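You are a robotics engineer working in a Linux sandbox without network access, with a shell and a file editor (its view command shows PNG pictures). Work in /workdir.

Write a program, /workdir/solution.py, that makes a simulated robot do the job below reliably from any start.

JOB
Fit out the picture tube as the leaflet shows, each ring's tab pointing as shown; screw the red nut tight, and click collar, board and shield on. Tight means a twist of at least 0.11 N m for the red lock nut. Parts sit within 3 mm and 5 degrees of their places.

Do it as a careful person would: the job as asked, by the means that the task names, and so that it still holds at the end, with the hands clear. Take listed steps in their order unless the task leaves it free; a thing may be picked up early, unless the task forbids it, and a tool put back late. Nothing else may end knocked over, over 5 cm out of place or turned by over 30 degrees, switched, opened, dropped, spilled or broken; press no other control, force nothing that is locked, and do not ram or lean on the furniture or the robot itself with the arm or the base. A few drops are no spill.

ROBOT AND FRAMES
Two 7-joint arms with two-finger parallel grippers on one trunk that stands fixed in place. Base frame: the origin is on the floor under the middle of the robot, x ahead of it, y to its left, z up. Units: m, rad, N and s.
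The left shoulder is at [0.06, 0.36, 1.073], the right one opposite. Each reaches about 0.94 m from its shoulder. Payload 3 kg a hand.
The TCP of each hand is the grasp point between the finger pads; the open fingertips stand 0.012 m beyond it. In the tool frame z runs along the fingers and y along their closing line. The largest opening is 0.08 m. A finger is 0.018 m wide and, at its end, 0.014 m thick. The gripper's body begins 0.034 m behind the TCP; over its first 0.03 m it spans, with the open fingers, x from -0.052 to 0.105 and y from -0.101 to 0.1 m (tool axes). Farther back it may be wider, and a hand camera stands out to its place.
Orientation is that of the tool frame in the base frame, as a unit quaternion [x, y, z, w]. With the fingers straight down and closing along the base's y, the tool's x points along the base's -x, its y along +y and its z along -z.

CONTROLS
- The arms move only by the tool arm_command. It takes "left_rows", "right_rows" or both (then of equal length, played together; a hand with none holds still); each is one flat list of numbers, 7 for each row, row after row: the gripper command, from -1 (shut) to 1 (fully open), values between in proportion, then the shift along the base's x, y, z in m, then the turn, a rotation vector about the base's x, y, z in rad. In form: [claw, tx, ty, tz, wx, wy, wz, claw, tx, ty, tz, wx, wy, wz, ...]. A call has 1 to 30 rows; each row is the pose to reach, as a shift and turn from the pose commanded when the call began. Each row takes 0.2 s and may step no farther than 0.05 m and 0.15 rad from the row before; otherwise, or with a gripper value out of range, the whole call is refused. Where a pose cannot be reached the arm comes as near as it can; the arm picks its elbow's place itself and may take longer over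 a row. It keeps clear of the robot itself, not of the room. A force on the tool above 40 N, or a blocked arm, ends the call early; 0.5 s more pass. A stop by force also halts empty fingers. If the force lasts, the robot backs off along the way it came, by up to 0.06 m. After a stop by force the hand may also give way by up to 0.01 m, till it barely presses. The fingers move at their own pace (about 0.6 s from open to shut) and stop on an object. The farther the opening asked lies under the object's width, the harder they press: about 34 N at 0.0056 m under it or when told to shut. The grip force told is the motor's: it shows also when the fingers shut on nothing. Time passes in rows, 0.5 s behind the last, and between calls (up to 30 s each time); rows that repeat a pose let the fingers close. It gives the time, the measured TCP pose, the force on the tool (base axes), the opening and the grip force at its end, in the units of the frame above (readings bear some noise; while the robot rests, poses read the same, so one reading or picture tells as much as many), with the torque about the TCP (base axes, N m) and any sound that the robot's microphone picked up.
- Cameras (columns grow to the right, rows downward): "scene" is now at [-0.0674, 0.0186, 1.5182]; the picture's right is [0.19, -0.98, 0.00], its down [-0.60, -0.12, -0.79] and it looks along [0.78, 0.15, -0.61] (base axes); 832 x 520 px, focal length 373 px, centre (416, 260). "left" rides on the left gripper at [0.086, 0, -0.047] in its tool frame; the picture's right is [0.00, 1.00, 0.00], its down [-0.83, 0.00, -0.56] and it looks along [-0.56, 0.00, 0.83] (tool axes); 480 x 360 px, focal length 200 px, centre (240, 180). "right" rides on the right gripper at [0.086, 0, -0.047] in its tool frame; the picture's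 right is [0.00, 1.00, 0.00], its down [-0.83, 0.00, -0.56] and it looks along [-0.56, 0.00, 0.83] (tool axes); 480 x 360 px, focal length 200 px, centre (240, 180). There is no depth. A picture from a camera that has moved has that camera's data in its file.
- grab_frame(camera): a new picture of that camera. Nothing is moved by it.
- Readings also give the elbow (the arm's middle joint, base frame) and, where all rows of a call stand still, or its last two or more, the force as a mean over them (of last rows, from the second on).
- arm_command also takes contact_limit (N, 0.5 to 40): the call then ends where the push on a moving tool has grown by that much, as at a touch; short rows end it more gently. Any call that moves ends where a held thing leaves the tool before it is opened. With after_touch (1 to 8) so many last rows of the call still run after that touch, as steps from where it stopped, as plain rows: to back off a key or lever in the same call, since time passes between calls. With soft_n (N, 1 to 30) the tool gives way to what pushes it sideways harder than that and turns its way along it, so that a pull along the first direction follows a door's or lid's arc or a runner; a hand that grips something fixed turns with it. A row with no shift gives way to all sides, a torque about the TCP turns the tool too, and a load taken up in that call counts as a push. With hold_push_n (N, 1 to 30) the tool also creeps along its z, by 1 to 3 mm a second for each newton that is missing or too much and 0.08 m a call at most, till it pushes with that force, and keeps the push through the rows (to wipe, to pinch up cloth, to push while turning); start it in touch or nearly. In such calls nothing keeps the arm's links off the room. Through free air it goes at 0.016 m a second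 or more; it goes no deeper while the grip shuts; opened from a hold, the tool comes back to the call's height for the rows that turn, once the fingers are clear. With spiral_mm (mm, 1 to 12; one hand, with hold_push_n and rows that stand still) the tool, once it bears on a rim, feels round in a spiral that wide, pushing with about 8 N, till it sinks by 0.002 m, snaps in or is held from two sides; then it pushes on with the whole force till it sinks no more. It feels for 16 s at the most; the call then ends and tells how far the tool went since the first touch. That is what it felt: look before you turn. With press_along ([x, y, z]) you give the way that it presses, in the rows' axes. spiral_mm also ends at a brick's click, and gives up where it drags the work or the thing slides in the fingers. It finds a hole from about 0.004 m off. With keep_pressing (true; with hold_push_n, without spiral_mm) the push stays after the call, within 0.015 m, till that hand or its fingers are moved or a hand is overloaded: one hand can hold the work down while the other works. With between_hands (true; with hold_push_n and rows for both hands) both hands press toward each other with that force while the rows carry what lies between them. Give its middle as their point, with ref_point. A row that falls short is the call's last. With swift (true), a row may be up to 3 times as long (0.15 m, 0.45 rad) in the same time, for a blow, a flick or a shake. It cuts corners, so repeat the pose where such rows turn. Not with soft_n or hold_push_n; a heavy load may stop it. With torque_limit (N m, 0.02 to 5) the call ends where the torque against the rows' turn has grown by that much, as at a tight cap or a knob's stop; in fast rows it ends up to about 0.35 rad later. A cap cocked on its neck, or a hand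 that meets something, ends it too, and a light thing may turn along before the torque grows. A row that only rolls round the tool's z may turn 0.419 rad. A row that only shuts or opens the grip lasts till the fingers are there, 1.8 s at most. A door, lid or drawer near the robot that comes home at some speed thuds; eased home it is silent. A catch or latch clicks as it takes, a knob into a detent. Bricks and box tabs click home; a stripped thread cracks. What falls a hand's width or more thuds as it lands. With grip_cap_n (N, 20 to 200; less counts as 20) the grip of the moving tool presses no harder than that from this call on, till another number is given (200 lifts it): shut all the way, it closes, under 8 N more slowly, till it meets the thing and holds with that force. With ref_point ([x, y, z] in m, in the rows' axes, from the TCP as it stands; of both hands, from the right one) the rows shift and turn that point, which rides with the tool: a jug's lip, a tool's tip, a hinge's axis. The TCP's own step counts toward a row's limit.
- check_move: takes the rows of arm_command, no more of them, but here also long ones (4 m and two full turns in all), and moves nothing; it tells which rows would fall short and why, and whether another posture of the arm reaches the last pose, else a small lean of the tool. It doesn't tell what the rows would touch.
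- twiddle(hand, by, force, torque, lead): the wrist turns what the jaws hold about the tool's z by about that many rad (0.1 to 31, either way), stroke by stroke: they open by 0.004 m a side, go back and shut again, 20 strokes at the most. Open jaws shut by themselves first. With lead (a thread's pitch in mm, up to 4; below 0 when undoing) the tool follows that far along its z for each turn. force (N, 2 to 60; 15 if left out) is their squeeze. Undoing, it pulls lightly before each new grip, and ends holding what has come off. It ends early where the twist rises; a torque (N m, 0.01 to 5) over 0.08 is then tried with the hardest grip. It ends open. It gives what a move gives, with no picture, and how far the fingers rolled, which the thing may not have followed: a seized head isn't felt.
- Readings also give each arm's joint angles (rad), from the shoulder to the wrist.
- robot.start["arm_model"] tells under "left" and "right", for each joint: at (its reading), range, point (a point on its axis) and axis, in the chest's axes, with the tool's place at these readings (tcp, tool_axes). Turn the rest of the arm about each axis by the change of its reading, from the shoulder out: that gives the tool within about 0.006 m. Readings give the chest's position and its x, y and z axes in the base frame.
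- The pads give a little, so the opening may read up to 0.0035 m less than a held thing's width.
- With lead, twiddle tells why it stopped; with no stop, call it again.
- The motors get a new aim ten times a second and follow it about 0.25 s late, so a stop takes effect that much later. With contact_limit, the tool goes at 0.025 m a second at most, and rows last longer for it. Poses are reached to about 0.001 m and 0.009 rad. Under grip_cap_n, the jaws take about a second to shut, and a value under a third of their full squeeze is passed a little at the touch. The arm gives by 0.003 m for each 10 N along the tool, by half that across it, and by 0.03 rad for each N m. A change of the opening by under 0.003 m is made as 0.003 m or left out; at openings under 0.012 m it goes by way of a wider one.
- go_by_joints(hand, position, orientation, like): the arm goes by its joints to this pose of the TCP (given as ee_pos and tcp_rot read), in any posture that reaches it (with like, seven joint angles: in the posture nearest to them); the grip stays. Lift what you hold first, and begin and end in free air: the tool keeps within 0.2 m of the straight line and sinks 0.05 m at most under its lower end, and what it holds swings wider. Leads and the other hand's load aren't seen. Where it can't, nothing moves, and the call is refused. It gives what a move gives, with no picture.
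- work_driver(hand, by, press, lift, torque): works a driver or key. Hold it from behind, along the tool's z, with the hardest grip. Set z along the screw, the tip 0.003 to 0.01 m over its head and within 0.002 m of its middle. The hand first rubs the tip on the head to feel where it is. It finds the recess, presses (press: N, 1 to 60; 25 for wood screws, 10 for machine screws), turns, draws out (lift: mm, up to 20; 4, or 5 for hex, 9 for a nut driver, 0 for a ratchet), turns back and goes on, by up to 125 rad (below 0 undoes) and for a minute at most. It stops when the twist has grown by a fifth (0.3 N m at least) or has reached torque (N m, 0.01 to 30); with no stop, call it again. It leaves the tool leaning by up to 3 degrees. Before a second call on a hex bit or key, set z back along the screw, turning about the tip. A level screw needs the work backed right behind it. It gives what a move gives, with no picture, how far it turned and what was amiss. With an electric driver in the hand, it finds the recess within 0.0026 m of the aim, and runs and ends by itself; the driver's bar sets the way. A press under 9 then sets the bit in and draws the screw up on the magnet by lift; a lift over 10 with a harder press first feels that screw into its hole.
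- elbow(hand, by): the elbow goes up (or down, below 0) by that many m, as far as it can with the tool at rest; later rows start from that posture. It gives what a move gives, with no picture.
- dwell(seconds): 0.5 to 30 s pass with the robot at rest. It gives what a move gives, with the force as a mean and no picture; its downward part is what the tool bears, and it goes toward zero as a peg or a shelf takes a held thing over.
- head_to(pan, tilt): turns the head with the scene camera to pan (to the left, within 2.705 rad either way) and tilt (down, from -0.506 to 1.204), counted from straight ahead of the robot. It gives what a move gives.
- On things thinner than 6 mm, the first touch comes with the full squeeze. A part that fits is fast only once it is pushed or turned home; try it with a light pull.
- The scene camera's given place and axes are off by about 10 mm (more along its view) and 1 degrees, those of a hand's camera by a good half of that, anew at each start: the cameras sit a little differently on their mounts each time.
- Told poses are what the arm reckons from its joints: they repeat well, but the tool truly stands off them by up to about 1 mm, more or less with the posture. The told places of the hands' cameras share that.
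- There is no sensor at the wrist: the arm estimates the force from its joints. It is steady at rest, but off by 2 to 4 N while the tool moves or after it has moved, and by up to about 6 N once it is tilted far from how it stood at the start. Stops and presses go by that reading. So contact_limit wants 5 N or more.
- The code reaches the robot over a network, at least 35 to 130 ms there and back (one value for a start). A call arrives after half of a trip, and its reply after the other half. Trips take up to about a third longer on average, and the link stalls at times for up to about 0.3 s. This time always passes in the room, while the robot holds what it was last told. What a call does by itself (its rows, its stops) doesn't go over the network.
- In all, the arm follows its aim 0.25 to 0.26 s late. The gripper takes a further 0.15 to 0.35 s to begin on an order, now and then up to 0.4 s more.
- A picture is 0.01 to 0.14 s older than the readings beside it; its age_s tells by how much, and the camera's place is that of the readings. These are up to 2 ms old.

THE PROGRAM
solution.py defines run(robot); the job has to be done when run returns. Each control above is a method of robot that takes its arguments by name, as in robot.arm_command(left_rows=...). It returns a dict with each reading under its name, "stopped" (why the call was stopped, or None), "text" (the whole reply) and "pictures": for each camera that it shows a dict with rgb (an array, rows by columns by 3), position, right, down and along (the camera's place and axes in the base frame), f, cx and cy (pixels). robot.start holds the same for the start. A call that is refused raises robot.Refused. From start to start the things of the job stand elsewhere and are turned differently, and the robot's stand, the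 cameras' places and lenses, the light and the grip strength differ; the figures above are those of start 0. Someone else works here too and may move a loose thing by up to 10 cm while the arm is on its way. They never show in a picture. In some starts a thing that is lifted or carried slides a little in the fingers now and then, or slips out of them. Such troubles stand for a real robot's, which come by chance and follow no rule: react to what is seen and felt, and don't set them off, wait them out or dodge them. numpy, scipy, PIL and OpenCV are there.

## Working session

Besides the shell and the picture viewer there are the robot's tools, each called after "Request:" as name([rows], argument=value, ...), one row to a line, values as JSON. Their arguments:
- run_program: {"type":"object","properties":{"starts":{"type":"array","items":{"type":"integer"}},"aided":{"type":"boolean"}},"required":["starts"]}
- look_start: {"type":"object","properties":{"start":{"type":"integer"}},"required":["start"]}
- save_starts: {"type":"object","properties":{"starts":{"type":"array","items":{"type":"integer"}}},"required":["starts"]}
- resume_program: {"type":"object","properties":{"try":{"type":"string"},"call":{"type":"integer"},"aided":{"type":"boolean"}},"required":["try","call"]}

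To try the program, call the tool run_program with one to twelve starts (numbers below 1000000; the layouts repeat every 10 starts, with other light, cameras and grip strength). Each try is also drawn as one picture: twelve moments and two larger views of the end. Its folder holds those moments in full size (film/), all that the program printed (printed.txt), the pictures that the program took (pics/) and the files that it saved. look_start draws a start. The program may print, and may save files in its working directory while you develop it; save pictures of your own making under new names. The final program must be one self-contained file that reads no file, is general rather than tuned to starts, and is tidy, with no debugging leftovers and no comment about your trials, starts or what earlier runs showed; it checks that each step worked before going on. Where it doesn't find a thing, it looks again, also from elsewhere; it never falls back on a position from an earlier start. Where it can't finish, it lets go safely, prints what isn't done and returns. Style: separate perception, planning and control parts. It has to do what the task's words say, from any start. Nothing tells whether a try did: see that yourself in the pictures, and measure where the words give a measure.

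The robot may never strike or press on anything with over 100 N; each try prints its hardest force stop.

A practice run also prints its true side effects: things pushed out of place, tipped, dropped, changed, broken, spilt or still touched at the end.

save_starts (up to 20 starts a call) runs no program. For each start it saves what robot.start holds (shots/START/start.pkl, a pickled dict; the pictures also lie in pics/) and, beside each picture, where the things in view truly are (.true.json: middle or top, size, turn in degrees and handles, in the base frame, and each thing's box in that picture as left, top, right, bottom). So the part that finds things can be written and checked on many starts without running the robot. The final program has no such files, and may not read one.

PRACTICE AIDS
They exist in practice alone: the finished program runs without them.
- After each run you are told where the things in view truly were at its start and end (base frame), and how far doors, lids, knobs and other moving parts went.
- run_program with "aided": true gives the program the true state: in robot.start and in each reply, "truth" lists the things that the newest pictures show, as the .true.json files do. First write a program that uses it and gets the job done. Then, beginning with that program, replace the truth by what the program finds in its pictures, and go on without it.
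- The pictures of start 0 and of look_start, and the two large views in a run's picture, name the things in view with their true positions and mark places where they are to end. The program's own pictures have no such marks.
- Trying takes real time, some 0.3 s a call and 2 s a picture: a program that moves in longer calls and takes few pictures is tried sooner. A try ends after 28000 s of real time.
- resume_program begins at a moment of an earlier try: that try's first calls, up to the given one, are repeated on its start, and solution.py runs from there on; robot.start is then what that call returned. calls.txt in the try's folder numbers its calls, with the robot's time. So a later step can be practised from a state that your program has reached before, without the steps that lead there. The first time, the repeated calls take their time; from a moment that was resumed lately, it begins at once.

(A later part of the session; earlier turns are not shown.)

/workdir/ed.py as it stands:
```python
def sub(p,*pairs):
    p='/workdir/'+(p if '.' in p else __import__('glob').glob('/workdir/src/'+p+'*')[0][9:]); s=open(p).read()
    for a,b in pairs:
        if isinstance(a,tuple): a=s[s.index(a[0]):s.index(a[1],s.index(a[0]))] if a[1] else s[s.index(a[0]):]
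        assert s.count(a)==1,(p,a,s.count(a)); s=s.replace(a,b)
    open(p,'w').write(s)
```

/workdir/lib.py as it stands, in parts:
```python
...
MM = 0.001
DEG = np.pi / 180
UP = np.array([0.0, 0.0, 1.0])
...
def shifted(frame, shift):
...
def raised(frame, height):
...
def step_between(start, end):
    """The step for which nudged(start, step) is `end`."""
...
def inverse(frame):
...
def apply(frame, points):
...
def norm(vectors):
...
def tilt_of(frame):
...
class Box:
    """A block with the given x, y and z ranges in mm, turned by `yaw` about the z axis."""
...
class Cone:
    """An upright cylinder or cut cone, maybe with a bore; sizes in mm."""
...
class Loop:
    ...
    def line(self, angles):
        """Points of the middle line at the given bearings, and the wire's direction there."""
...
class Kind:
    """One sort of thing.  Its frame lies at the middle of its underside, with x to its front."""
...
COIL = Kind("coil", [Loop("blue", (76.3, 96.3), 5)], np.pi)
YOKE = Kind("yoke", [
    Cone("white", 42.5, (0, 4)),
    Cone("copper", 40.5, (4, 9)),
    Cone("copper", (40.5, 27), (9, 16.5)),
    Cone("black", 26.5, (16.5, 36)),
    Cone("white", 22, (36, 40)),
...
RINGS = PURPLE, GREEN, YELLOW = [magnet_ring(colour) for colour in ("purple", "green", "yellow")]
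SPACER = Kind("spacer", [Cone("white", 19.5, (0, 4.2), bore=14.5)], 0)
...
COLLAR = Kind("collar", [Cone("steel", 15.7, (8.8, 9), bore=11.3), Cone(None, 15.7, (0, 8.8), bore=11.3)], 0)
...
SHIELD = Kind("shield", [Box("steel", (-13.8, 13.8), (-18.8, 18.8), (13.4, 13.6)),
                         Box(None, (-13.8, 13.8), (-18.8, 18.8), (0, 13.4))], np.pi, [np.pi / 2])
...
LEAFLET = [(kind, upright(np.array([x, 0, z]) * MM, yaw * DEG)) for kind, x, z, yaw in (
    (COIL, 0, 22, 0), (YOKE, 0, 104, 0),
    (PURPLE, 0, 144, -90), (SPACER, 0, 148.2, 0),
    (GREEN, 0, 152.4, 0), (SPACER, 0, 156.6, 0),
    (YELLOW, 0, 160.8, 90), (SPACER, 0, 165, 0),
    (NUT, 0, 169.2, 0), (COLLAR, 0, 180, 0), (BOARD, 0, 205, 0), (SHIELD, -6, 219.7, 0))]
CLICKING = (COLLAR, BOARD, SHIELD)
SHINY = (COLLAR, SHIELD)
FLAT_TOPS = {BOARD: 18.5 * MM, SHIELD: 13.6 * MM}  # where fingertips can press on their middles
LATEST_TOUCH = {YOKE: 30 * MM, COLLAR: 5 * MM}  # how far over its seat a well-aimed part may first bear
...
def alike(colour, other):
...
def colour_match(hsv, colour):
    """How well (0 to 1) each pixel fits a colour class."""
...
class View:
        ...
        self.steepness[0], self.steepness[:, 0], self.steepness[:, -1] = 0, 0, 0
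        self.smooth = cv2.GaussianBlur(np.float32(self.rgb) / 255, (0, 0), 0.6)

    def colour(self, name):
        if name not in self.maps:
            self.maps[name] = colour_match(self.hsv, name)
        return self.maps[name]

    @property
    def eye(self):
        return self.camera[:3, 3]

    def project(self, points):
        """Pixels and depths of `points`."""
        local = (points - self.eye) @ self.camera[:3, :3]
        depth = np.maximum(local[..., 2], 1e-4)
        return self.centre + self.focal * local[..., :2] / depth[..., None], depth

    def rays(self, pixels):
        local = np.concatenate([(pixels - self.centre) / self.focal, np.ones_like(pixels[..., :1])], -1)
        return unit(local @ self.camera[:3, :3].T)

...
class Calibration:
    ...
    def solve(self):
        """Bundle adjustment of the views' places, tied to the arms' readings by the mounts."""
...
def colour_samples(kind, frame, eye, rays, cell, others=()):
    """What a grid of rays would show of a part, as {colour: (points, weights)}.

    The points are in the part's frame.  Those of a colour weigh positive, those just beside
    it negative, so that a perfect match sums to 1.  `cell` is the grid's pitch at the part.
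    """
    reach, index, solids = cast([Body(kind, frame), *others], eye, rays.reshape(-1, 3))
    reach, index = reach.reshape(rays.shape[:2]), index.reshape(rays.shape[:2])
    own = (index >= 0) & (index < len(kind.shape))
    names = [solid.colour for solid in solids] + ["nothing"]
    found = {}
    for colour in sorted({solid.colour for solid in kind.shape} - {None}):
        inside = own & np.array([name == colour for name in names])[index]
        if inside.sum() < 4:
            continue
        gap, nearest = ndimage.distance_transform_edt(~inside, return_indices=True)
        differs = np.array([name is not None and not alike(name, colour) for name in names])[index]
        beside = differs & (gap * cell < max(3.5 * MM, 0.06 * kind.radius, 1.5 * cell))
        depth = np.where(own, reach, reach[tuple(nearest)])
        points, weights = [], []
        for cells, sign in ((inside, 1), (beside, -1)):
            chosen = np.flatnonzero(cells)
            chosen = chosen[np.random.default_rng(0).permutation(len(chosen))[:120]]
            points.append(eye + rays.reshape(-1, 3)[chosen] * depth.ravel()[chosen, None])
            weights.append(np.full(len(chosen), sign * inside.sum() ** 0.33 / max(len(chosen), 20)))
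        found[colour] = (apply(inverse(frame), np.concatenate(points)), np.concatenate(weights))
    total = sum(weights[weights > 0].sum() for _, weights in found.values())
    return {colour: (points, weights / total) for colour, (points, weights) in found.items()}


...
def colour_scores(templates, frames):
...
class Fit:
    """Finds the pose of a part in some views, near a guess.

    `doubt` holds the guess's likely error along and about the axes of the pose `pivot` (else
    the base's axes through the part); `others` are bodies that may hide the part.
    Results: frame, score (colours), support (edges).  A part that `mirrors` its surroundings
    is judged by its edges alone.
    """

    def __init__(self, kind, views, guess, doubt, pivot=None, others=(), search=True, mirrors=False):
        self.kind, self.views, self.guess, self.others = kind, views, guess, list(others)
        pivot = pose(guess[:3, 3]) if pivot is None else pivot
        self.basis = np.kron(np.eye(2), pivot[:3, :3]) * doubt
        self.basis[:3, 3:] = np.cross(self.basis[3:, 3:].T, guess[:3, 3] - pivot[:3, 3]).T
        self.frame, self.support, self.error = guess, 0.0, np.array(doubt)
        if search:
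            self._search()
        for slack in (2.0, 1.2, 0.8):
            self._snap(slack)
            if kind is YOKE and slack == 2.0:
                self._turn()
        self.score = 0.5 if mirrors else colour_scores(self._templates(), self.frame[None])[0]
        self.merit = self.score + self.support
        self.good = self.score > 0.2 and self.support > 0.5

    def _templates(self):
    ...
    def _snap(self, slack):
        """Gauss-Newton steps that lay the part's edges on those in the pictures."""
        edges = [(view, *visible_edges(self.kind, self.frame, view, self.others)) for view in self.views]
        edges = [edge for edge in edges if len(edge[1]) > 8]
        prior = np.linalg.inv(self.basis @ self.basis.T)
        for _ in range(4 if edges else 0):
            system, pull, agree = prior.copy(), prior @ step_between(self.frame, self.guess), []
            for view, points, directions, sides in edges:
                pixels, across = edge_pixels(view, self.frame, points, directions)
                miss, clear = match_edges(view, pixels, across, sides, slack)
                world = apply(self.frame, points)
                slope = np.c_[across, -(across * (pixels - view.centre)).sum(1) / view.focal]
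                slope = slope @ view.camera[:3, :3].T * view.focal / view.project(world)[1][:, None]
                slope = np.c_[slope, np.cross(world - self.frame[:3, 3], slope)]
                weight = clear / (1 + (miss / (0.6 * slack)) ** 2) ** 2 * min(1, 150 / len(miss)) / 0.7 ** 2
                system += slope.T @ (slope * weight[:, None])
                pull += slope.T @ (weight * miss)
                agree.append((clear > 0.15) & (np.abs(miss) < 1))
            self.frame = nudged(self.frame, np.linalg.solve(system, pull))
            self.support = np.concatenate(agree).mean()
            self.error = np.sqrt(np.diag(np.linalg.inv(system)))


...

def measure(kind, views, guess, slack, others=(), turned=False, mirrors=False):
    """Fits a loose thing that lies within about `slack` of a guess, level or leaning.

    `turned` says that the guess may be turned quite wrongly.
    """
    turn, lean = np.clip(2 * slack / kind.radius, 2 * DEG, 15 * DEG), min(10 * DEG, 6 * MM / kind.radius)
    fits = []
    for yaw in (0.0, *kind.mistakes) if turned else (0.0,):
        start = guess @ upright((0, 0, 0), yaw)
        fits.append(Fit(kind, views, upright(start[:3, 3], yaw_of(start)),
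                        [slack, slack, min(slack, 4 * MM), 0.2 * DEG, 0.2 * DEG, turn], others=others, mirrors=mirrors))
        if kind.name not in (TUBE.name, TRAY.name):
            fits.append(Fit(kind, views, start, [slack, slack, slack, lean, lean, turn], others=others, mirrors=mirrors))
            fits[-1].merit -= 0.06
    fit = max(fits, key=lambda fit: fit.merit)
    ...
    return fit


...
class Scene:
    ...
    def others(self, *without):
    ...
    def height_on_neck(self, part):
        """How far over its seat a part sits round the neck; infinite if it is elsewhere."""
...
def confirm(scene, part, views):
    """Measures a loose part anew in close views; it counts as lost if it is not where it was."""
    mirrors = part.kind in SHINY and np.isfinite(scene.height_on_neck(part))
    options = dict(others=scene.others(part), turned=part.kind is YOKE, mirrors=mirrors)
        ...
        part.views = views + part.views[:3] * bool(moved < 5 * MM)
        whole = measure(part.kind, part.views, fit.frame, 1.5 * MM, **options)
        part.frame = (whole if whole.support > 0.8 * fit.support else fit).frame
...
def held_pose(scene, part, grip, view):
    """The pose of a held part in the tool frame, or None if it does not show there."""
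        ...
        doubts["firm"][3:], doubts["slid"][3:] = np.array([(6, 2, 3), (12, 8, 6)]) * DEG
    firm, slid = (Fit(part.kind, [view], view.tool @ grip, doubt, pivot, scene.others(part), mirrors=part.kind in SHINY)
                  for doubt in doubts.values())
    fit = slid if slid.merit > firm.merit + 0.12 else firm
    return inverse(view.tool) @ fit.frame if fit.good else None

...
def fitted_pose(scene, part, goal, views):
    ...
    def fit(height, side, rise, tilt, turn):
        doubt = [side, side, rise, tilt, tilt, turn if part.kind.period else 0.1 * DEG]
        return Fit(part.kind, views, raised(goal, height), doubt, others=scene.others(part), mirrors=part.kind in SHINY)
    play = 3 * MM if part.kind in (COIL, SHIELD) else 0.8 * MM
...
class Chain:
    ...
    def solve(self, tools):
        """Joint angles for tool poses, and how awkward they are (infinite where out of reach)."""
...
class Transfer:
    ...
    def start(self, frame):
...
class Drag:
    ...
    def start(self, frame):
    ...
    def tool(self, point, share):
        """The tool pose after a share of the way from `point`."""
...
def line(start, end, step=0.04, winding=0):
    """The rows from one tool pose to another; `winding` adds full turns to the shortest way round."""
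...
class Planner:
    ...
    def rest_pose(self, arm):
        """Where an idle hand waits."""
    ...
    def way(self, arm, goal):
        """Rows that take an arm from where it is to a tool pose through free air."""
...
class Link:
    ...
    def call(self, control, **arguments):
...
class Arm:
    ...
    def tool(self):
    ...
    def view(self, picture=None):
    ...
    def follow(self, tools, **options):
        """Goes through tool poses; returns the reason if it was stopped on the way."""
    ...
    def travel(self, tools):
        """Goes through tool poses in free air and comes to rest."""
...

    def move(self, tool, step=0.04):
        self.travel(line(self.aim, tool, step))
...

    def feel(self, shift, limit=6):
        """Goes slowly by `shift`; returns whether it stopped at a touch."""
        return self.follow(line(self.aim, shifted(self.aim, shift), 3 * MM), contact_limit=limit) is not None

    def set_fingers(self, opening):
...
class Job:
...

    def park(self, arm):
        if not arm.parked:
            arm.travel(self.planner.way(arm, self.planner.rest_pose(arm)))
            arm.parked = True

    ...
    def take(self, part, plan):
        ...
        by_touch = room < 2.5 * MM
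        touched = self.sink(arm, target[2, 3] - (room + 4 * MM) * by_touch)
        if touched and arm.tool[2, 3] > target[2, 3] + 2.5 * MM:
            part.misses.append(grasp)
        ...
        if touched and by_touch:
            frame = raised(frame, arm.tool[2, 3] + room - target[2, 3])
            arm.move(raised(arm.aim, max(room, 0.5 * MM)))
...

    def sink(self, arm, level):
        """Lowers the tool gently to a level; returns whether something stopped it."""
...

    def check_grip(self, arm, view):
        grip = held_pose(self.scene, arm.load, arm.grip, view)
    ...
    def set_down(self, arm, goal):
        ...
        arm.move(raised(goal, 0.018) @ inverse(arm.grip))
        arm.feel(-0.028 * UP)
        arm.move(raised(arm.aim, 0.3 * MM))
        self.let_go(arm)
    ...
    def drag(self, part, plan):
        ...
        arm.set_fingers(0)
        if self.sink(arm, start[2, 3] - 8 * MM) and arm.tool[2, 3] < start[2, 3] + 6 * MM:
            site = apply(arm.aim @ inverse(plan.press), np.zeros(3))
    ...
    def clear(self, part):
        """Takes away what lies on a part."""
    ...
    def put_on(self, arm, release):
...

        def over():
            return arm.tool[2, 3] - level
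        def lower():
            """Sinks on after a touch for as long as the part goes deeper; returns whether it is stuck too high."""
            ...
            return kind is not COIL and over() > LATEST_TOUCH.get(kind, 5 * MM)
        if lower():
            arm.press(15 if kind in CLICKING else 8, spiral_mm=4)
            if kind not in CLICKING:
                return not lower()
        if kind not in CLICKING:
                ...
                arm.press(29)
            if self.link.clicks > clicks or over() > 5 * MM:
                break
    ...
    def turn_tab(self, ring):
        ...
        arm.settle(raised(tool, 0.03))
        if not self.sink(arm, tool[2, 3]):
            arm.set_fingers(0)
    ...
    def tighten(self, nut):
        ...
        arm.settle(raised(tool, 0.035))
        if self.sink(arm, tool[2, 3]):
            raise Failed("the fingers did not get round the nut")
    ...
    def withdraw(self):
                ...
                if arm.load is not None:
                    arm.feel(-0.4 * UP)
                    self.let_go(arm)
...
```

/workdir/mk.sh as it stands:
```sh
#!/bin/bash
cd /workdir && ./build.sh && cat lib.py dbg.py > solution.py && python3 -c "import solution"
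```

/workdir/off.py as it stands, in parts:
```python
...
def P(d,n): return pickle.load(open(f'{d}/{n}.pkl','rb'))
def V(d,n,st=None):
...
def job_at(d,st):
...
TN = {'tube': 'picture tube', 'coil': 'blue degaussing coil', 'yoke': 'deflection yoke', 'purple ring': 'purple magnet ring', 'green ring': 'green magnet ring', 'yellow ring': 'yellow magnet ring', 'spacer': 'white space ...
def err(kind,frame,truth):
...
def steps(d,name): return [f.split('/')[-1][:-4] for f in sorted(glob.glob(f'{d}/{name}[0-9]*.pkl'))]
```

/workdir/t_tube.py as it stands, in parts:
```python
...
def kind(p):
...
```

```bash
cd /workdir && python3 - <<'E'
from ed import sub
# sink
sub('60',('''    def feel(self, shift, limit=6):
        """Goes slowly by `shift`; returns whether it stopped at a touch."""
        return self.follow(line(self.aim, shifted(self.aim, shift), 3 * MM), contact_limit=limit) is not None
''','''    def sink(self, level, beyond=0.0):
        """Lowers the tool gently to a level or `beyond` it; returns whether a touch stopped it.

        After a touch well over that level it goes on for as long as it gets deeper.
        """
        for _ in range(4):
            before = self.height
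            goal = raised(self.aim, min(level - beyond - self.aim[2, 3], 0))
            if self.follow(line(self.aim, goal, 3 * MM), contact_limit=6) is None:
                return False
            if self.height < level + 2.5 * MM or self.height > before - 2 * MM:
                break
        return True
'''),('''    @property
    def joints(self):''','''    @property
    def height(self):
        return self.tool[2, 3]

    @property
    def joints(self):'''),
('''    def move(self, tool, step=0.04):''','''    def fold(self, tool):
        """Goes by the joints to a pose close by, which undoes any twist that the arm has gathered."""
        self.link.call("go_by_joints", hand=self.hand, position=tool[:3, 3].tolist(),
                       orientation=Rotation.from_matrix(tool[:3, :3]).as_quat().tolist(),
                       like=self.chain.solve(tool[None])[0][0].tolist())
        self.aim = self.tool

    def move(self, tool, step=0.04):'''))
sub('70',('''        touched = self.sink(arm, target[2, 3] - (room + 4 * MM) * by_touch)
        if touched and arm.tool[2, 3] > target[2, 3] + 2.5 * MM:''','''        touched = arm.sink(target[2, 3], (room + 4 * MM) * by_touch)
        if touched and arm.height > target[2, 3] + 2.5 * MM:'''),
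("raised(frame, arm.tool[2, 3] + room","raised(frame, arm.height + room"),
(("    def sink(self, arm, level)","    def check_grip"),""),
('''        arm.feel(-0.028 * UP)
''','''        arm.sink(arm.aim[2, 3] - 0.018, 0.01)
'''),
("if self.sink(arm, start[2, 3] - 8 * MM) and arm.tool[2, 3] < start","if arm.sink(start[2, 3], 8 * MM) and arm.height < start"),
(("        def over():","        if lower():"),'''        def stuck():
            arm.sink(level, 0 if kind in (SPACER, *RINGS) else 4 * MM)
            return kind is not COIL and arm.height > level + LATEST_TOUCH.get(kind, 5 * MM)
'''),("        if lower():","        if stuck():"),("return not lower()","return not stuck()"),("or over() > 5 * MM:","or arm.height > level + 5 * MM:"),
("if not self.sink(arm, tool[2, 3]):","if not arm.sink(tool[2, 3]):"),("        if self.sink(arm, tool[2, 3]):","        if arm.sink(tool[2, 3]):"),
("arm.feel(-0.4 * UP)","arm.sink(self.scene.table.level)"),
('''            arm.travel(self.planner.way(arm, self.planner.rest_pose(arm)))
''','''            rest = self.planner.rest_pose(arm)
            arm.travel(self.planner.way(arm, shifted(rest, (0.13, 0, 0))))
            arm.fold(rest)
'''),
('''    def park(self, arm):
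''','''    def park(self, arm):
        """Swings an arm back to its own side before drawing it in, so that its elbow stays off the wall."""
'''))
# shiny stand-ins
sub('20',("SHINY = (COLLAR, SHIELD)\n",'''# The shiny parts take on the colours around them; these stand-ins keep only what does not change.
SHINY = {COLLAR: Kind("collar", [Cone(None, 15.7, (0, 9), bore=11.3)], 0),
         SHIELD: Kind("shield", [Box(None, (-13.8, 13.8), (-18.8, 18.8), (0, 13.6)),
                                 *(Cone("hole", 1.35, (13.5, 13.7), at=(7 * x, 7 * y))
                                   for x in range(-1, 2) for y in range(-2, 3))], np.pi)}
'''))
sub('30',('''        if name not in self.maps:
            self.maps[name] = colour_match(self.hsv, name)
        return self.maps[name]
''','''        if name not in self.maps:
            self.maps[name] = self.dark_spots() if name == "hole" else colour_match(self.hsv, name)
        return self.maps[name]

    def dark_spots(self):
        grey = self.smooth.mean(2)
        around = cv2.morphologyEx(grey, cv2.MORPH_CLOSE, cv2.getStructuringElement(cv2.MORPH_ELLIPSE, (11, 11)))
        return np.clip(4 * (around - grey) / (around + 0.05) - 0.4, 0, 1)
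'''))
sub('32',("differs = np.array([name is not None and not alike(name, colour) for name in names])[index]",
 """differs = np.array([not alike(name, colour) if name else colour == "hole" for name in names])[index]"""),
('''    Results: frame, score (colours), support (edges).  A part that `mirrors` its surroundings
    is judged by its edges alone.
''','''    Results: frame, score (colours), support (edges), and how far it lies off the guess (surprise).
'''),("search=True, mirrors=False):","search=True):"),
("        if search:\n","        coloured = any(solid.colour for solid in kind.shape)\n        if search and coloured:\n"),
("        self.score = 0.5 if mirrors else colour_scores(self._templates(), self.frame[None])[0]\n",
 "        self.score = colour_scores(self._templates(), self.frame[None])[0] if coloured else 0.5\n        self.surprise = norm(np.linalg.solve(self.basis, step_between(self.guess, self.frame)))\n"),
("""                world = apply(self.frame, points)
""","""                world = apply(self.frame, points)
                scale = view.focal / view.project(world)[1]
"""),("slope @ view.camera[:3, :3].T * view.focal / view.project(world)[1][:, None]","slope @ view.camera[:3, :3].T * scale[:, None]"),
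("(np.abs(miss) < 1))","(np.abs(miss) < np.maximum(1, 0.6 * MM * scale)))"),
("self.frame, self.support, self.error = guess, 0.0, np.array(doubt)","self.frame, self.support = guess, 0.0"),
("            self.error = np.sqrt(np.diag(np.linalg.inv(system)))\n",""))
sub('34',("turned=False, mirrors=False):","turned=False):"),("turn], others=others, mirrors=mirrors))\n        if","turn], others=others))\n        if"),("lean, lean, turn], others=others, mirrors=mirrors))","lean, lean, turn], others=others))"))
sub('42',(("    mirrors = part.kind in SHINY","    moved ="),'''    kind = SHINY.get(part.kind, part.kind) if np.isfinite(scene.height_on_neck(part)) else part.kind
    options = dict(others=scene.others(part), turned=kind is YOKE)
    fit = measure(kind, views, part.frame, 4 * MM, **options)
'''),("whole = measure(part.kind,","whole = measure(kind,"),
(("    firm, slid = (Fit(","    return inverse(view.tool)"),'''    kind = SHINY.get(part.kind, part.kind)
    firm, slid = (Fit(kind, [view], view.tool @ grip, doubt, pivot, scene.others(part)) for doubt in doubts.values())
    fit = slid if slid.merit - 0.02 * slid.surprise ** 2 > firm.merit + 0.12 else firm
'''),("Fit(part.kind, views, raised(goal, height), doubt, others=scene.others(part), mirrors=part.kind in SHINY)","Fit(part.kind, views, raised(goal, height), doubt, others=scene.others(part))"))
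E
grep -n "\.error" src/*.py; ./mk.sh; cat > t_held.py <<'E'
"replay of held_pose calls"
from off import *
import glob,sys,collections
from multiprocessing import Pool
KINDS=sys.argv[1].split(',')
_f=Fit.__init__; FITS=[]
def fi(s,*a,**k): _f(s,*a,**k); FITS.append(s)
Fit.__init__=fi
def one(a):
    d,name=a; st,(i,g,n)=P(d,name); kind=LEAFLET[i][0]
    if KINDS!=['all'] and kind.name.split()[-1] not in KINDS: return None
    v=V(d,n,st); j=job_at(d,st); part=j.scene.parts[i]; FITS.clear()
    r=held_pose(j.scene,part,g,v)
    R=v.tool[:3,:3].T
    T=[t for t in v.truth if t['name']==TN[kind.name]]
    if not T: return None
    t=min(T,key=lambda t:norm(np.array(t['centre'])-v.tool[:3,3]))
    def e(F): return np.r_[R@err(kind,F,[t])[:3],tilt_of(F)/DEG-t['tilt']]
    return d[-11:],n,kind.name.split()[-1],e(v.tool@g),e(v.tool@(g if r is None else r)),r is None,[(f.score,f.support,f.surprise,*e(f.frame)) for f in FITS]
jobs=[(d,n) for d in sorted(glob.glob('/workdir/runs/02[235-9]_start*')+glob.glob('/workdir/runs/0[3-9]*_start*')) for n in steps(d,'held_pose')]
with Pool(2) as p: R=[r for r in p.map(one,jobs,4) if r]
np.set_printoptions(precision=1)
for k in sorted({r[2] for r in R}):
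    Q=[r for r in R if r[2]==k and np.abs(r[3][:3]).max()<6]; A=np.array([r[3] for r in Q]); B=np.array([r[4] for r in Q])
    print(k,len(Q),'none',sum(r[5] for r in Q),'prior rms',np.sqrt((A**2).mean(0)),'result mean',B.mean(0),'rms',np.sqrt((B**2).mean(0)),'max',np.abs(B).max(0),'firm',np.round(np.quantile([r[6][0][:2] for r in Q],(.1,.5),axis=0).T.ravel(),2).tolist())
    if '-v' in sys.argv:
        for r in R:
            if r[2]==k and (np.abs(r[4][:3]).max()>2 or abs(r[4][3])>3 or r[5]): print('   ',r[0],r[1],r[3],r[4],'NONE'*r[5],*['%.2f/%.2f/%.1f'%f[:3]+str(np.array(f[3:])) for f in r[6]])
E
time OMP_NUM_THREADS=1 python3 t_held.py shield,collar -v | sed 's/  */ /g'
```

```text
collar 27 none 0 prior rms [0.8 0.6 0.8 0.6] result mean [ 0.3 0. -0.5 0.2] rms [1.2 0.6 1.3 1. ] max [4.8 1.5 5.9 4. ] firm [0.5, 0.5, 0.73, 0.82]
 023_start33 90 [-0.7 0.2 -2.5 0.4] [ 4.8 0.2 -5.9 4. ] 0.50/0.33/0.6[-0.8 0.3 -2.6 0.7] 0.50/0.53/1.6[ 4.8 0.2 -5.9 4. ]
shield 41 none 1 prior rms [1.1 0.7 0.8 4.4] result mean [ 0.3 0. -0.2 -0.3] rms [1.1 0.7 0.7 4.1] max [ 3.7 1.8 2.9 25.6] firm [0.6, 0.71, 0.89, 0.98]
 023_start32 106 [18.5 -1.9 9.1 -4.5] [18.5 -1.9 9.1 -4.5] NONE 0.00/0.00/0.1[18.5 -1.9 9.1 -4.5] 0.46/0.35/1.6[14. -1.9 4.9 -0.7]
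 023_start32 107 [23.3 -1.4 8.3 -5.5] [23.3 -1.4 8.3 -5.5] NONE 0.00/0.01/0.1[23.4 -1.4 8.3 -5.5] 0.58/0.28/2.4[16.4 -1.6 2.6 -1. ]
 023_start32 108 [25.2 0.1 8.6 -7.4] [25.2 0.1 8.6 -7.4] NONE -0.00/0.00/0.4[25.2 -0.1 8.5 -7.3] 0.00/0.41/2.7[17.8 -0. 0.7 -7.4]
 023_start33 99 [ 3.7 1.8 2.9 -25.6] [ 3.7 1.8 2.9 -25.6] NONE 0.30/0.34/1.5[ 4.9 1.9 3.2 -24.8] 0.47/0.41/1.5[ -0.9 1.7 0.5 -24.3]
real	0m8.646s
user	0m16.023s
sys	0m0.315s
```

```bash
cd /workdir; ls; wc -l src/*.py
```

```text
ba.py
base.py
base2.py
build.sh
cal.pkl
cal004.pkl
colours.pkl
ctx.sh
dbg.py
ed.py
errs.py
exp.py
held.py
kin.py
lg.py
lib.py
mk.sh
mkres.py
off.py
pics
runs
shots
slides.py
solution.py
src
start0
t.py
t_cal.py
t_far.py
t_fing.py
t_full.py
t_held.py
t_plan.py
t_survey.py
t_tab.py
t_top.py
t_tt.py
t_tube.py
t_why.py
tabsets.pkl
tools.py
tt.pkl
v
    29 src/00_head.py
   292 src/10_geometry.py
    78 src/20_parts.py
   264 src/30_camera.py
   207 src/32_fit.py
   296 src/34_search.py
    65 src/40_scene.py
    92 src/42_tracking.py
    85 src/50_kinematics.py
   130 src/52_grasps.py
   349 src/54_planner.py
   171 src/60_control.py
   451 src/70_job.py
  2509 total
```

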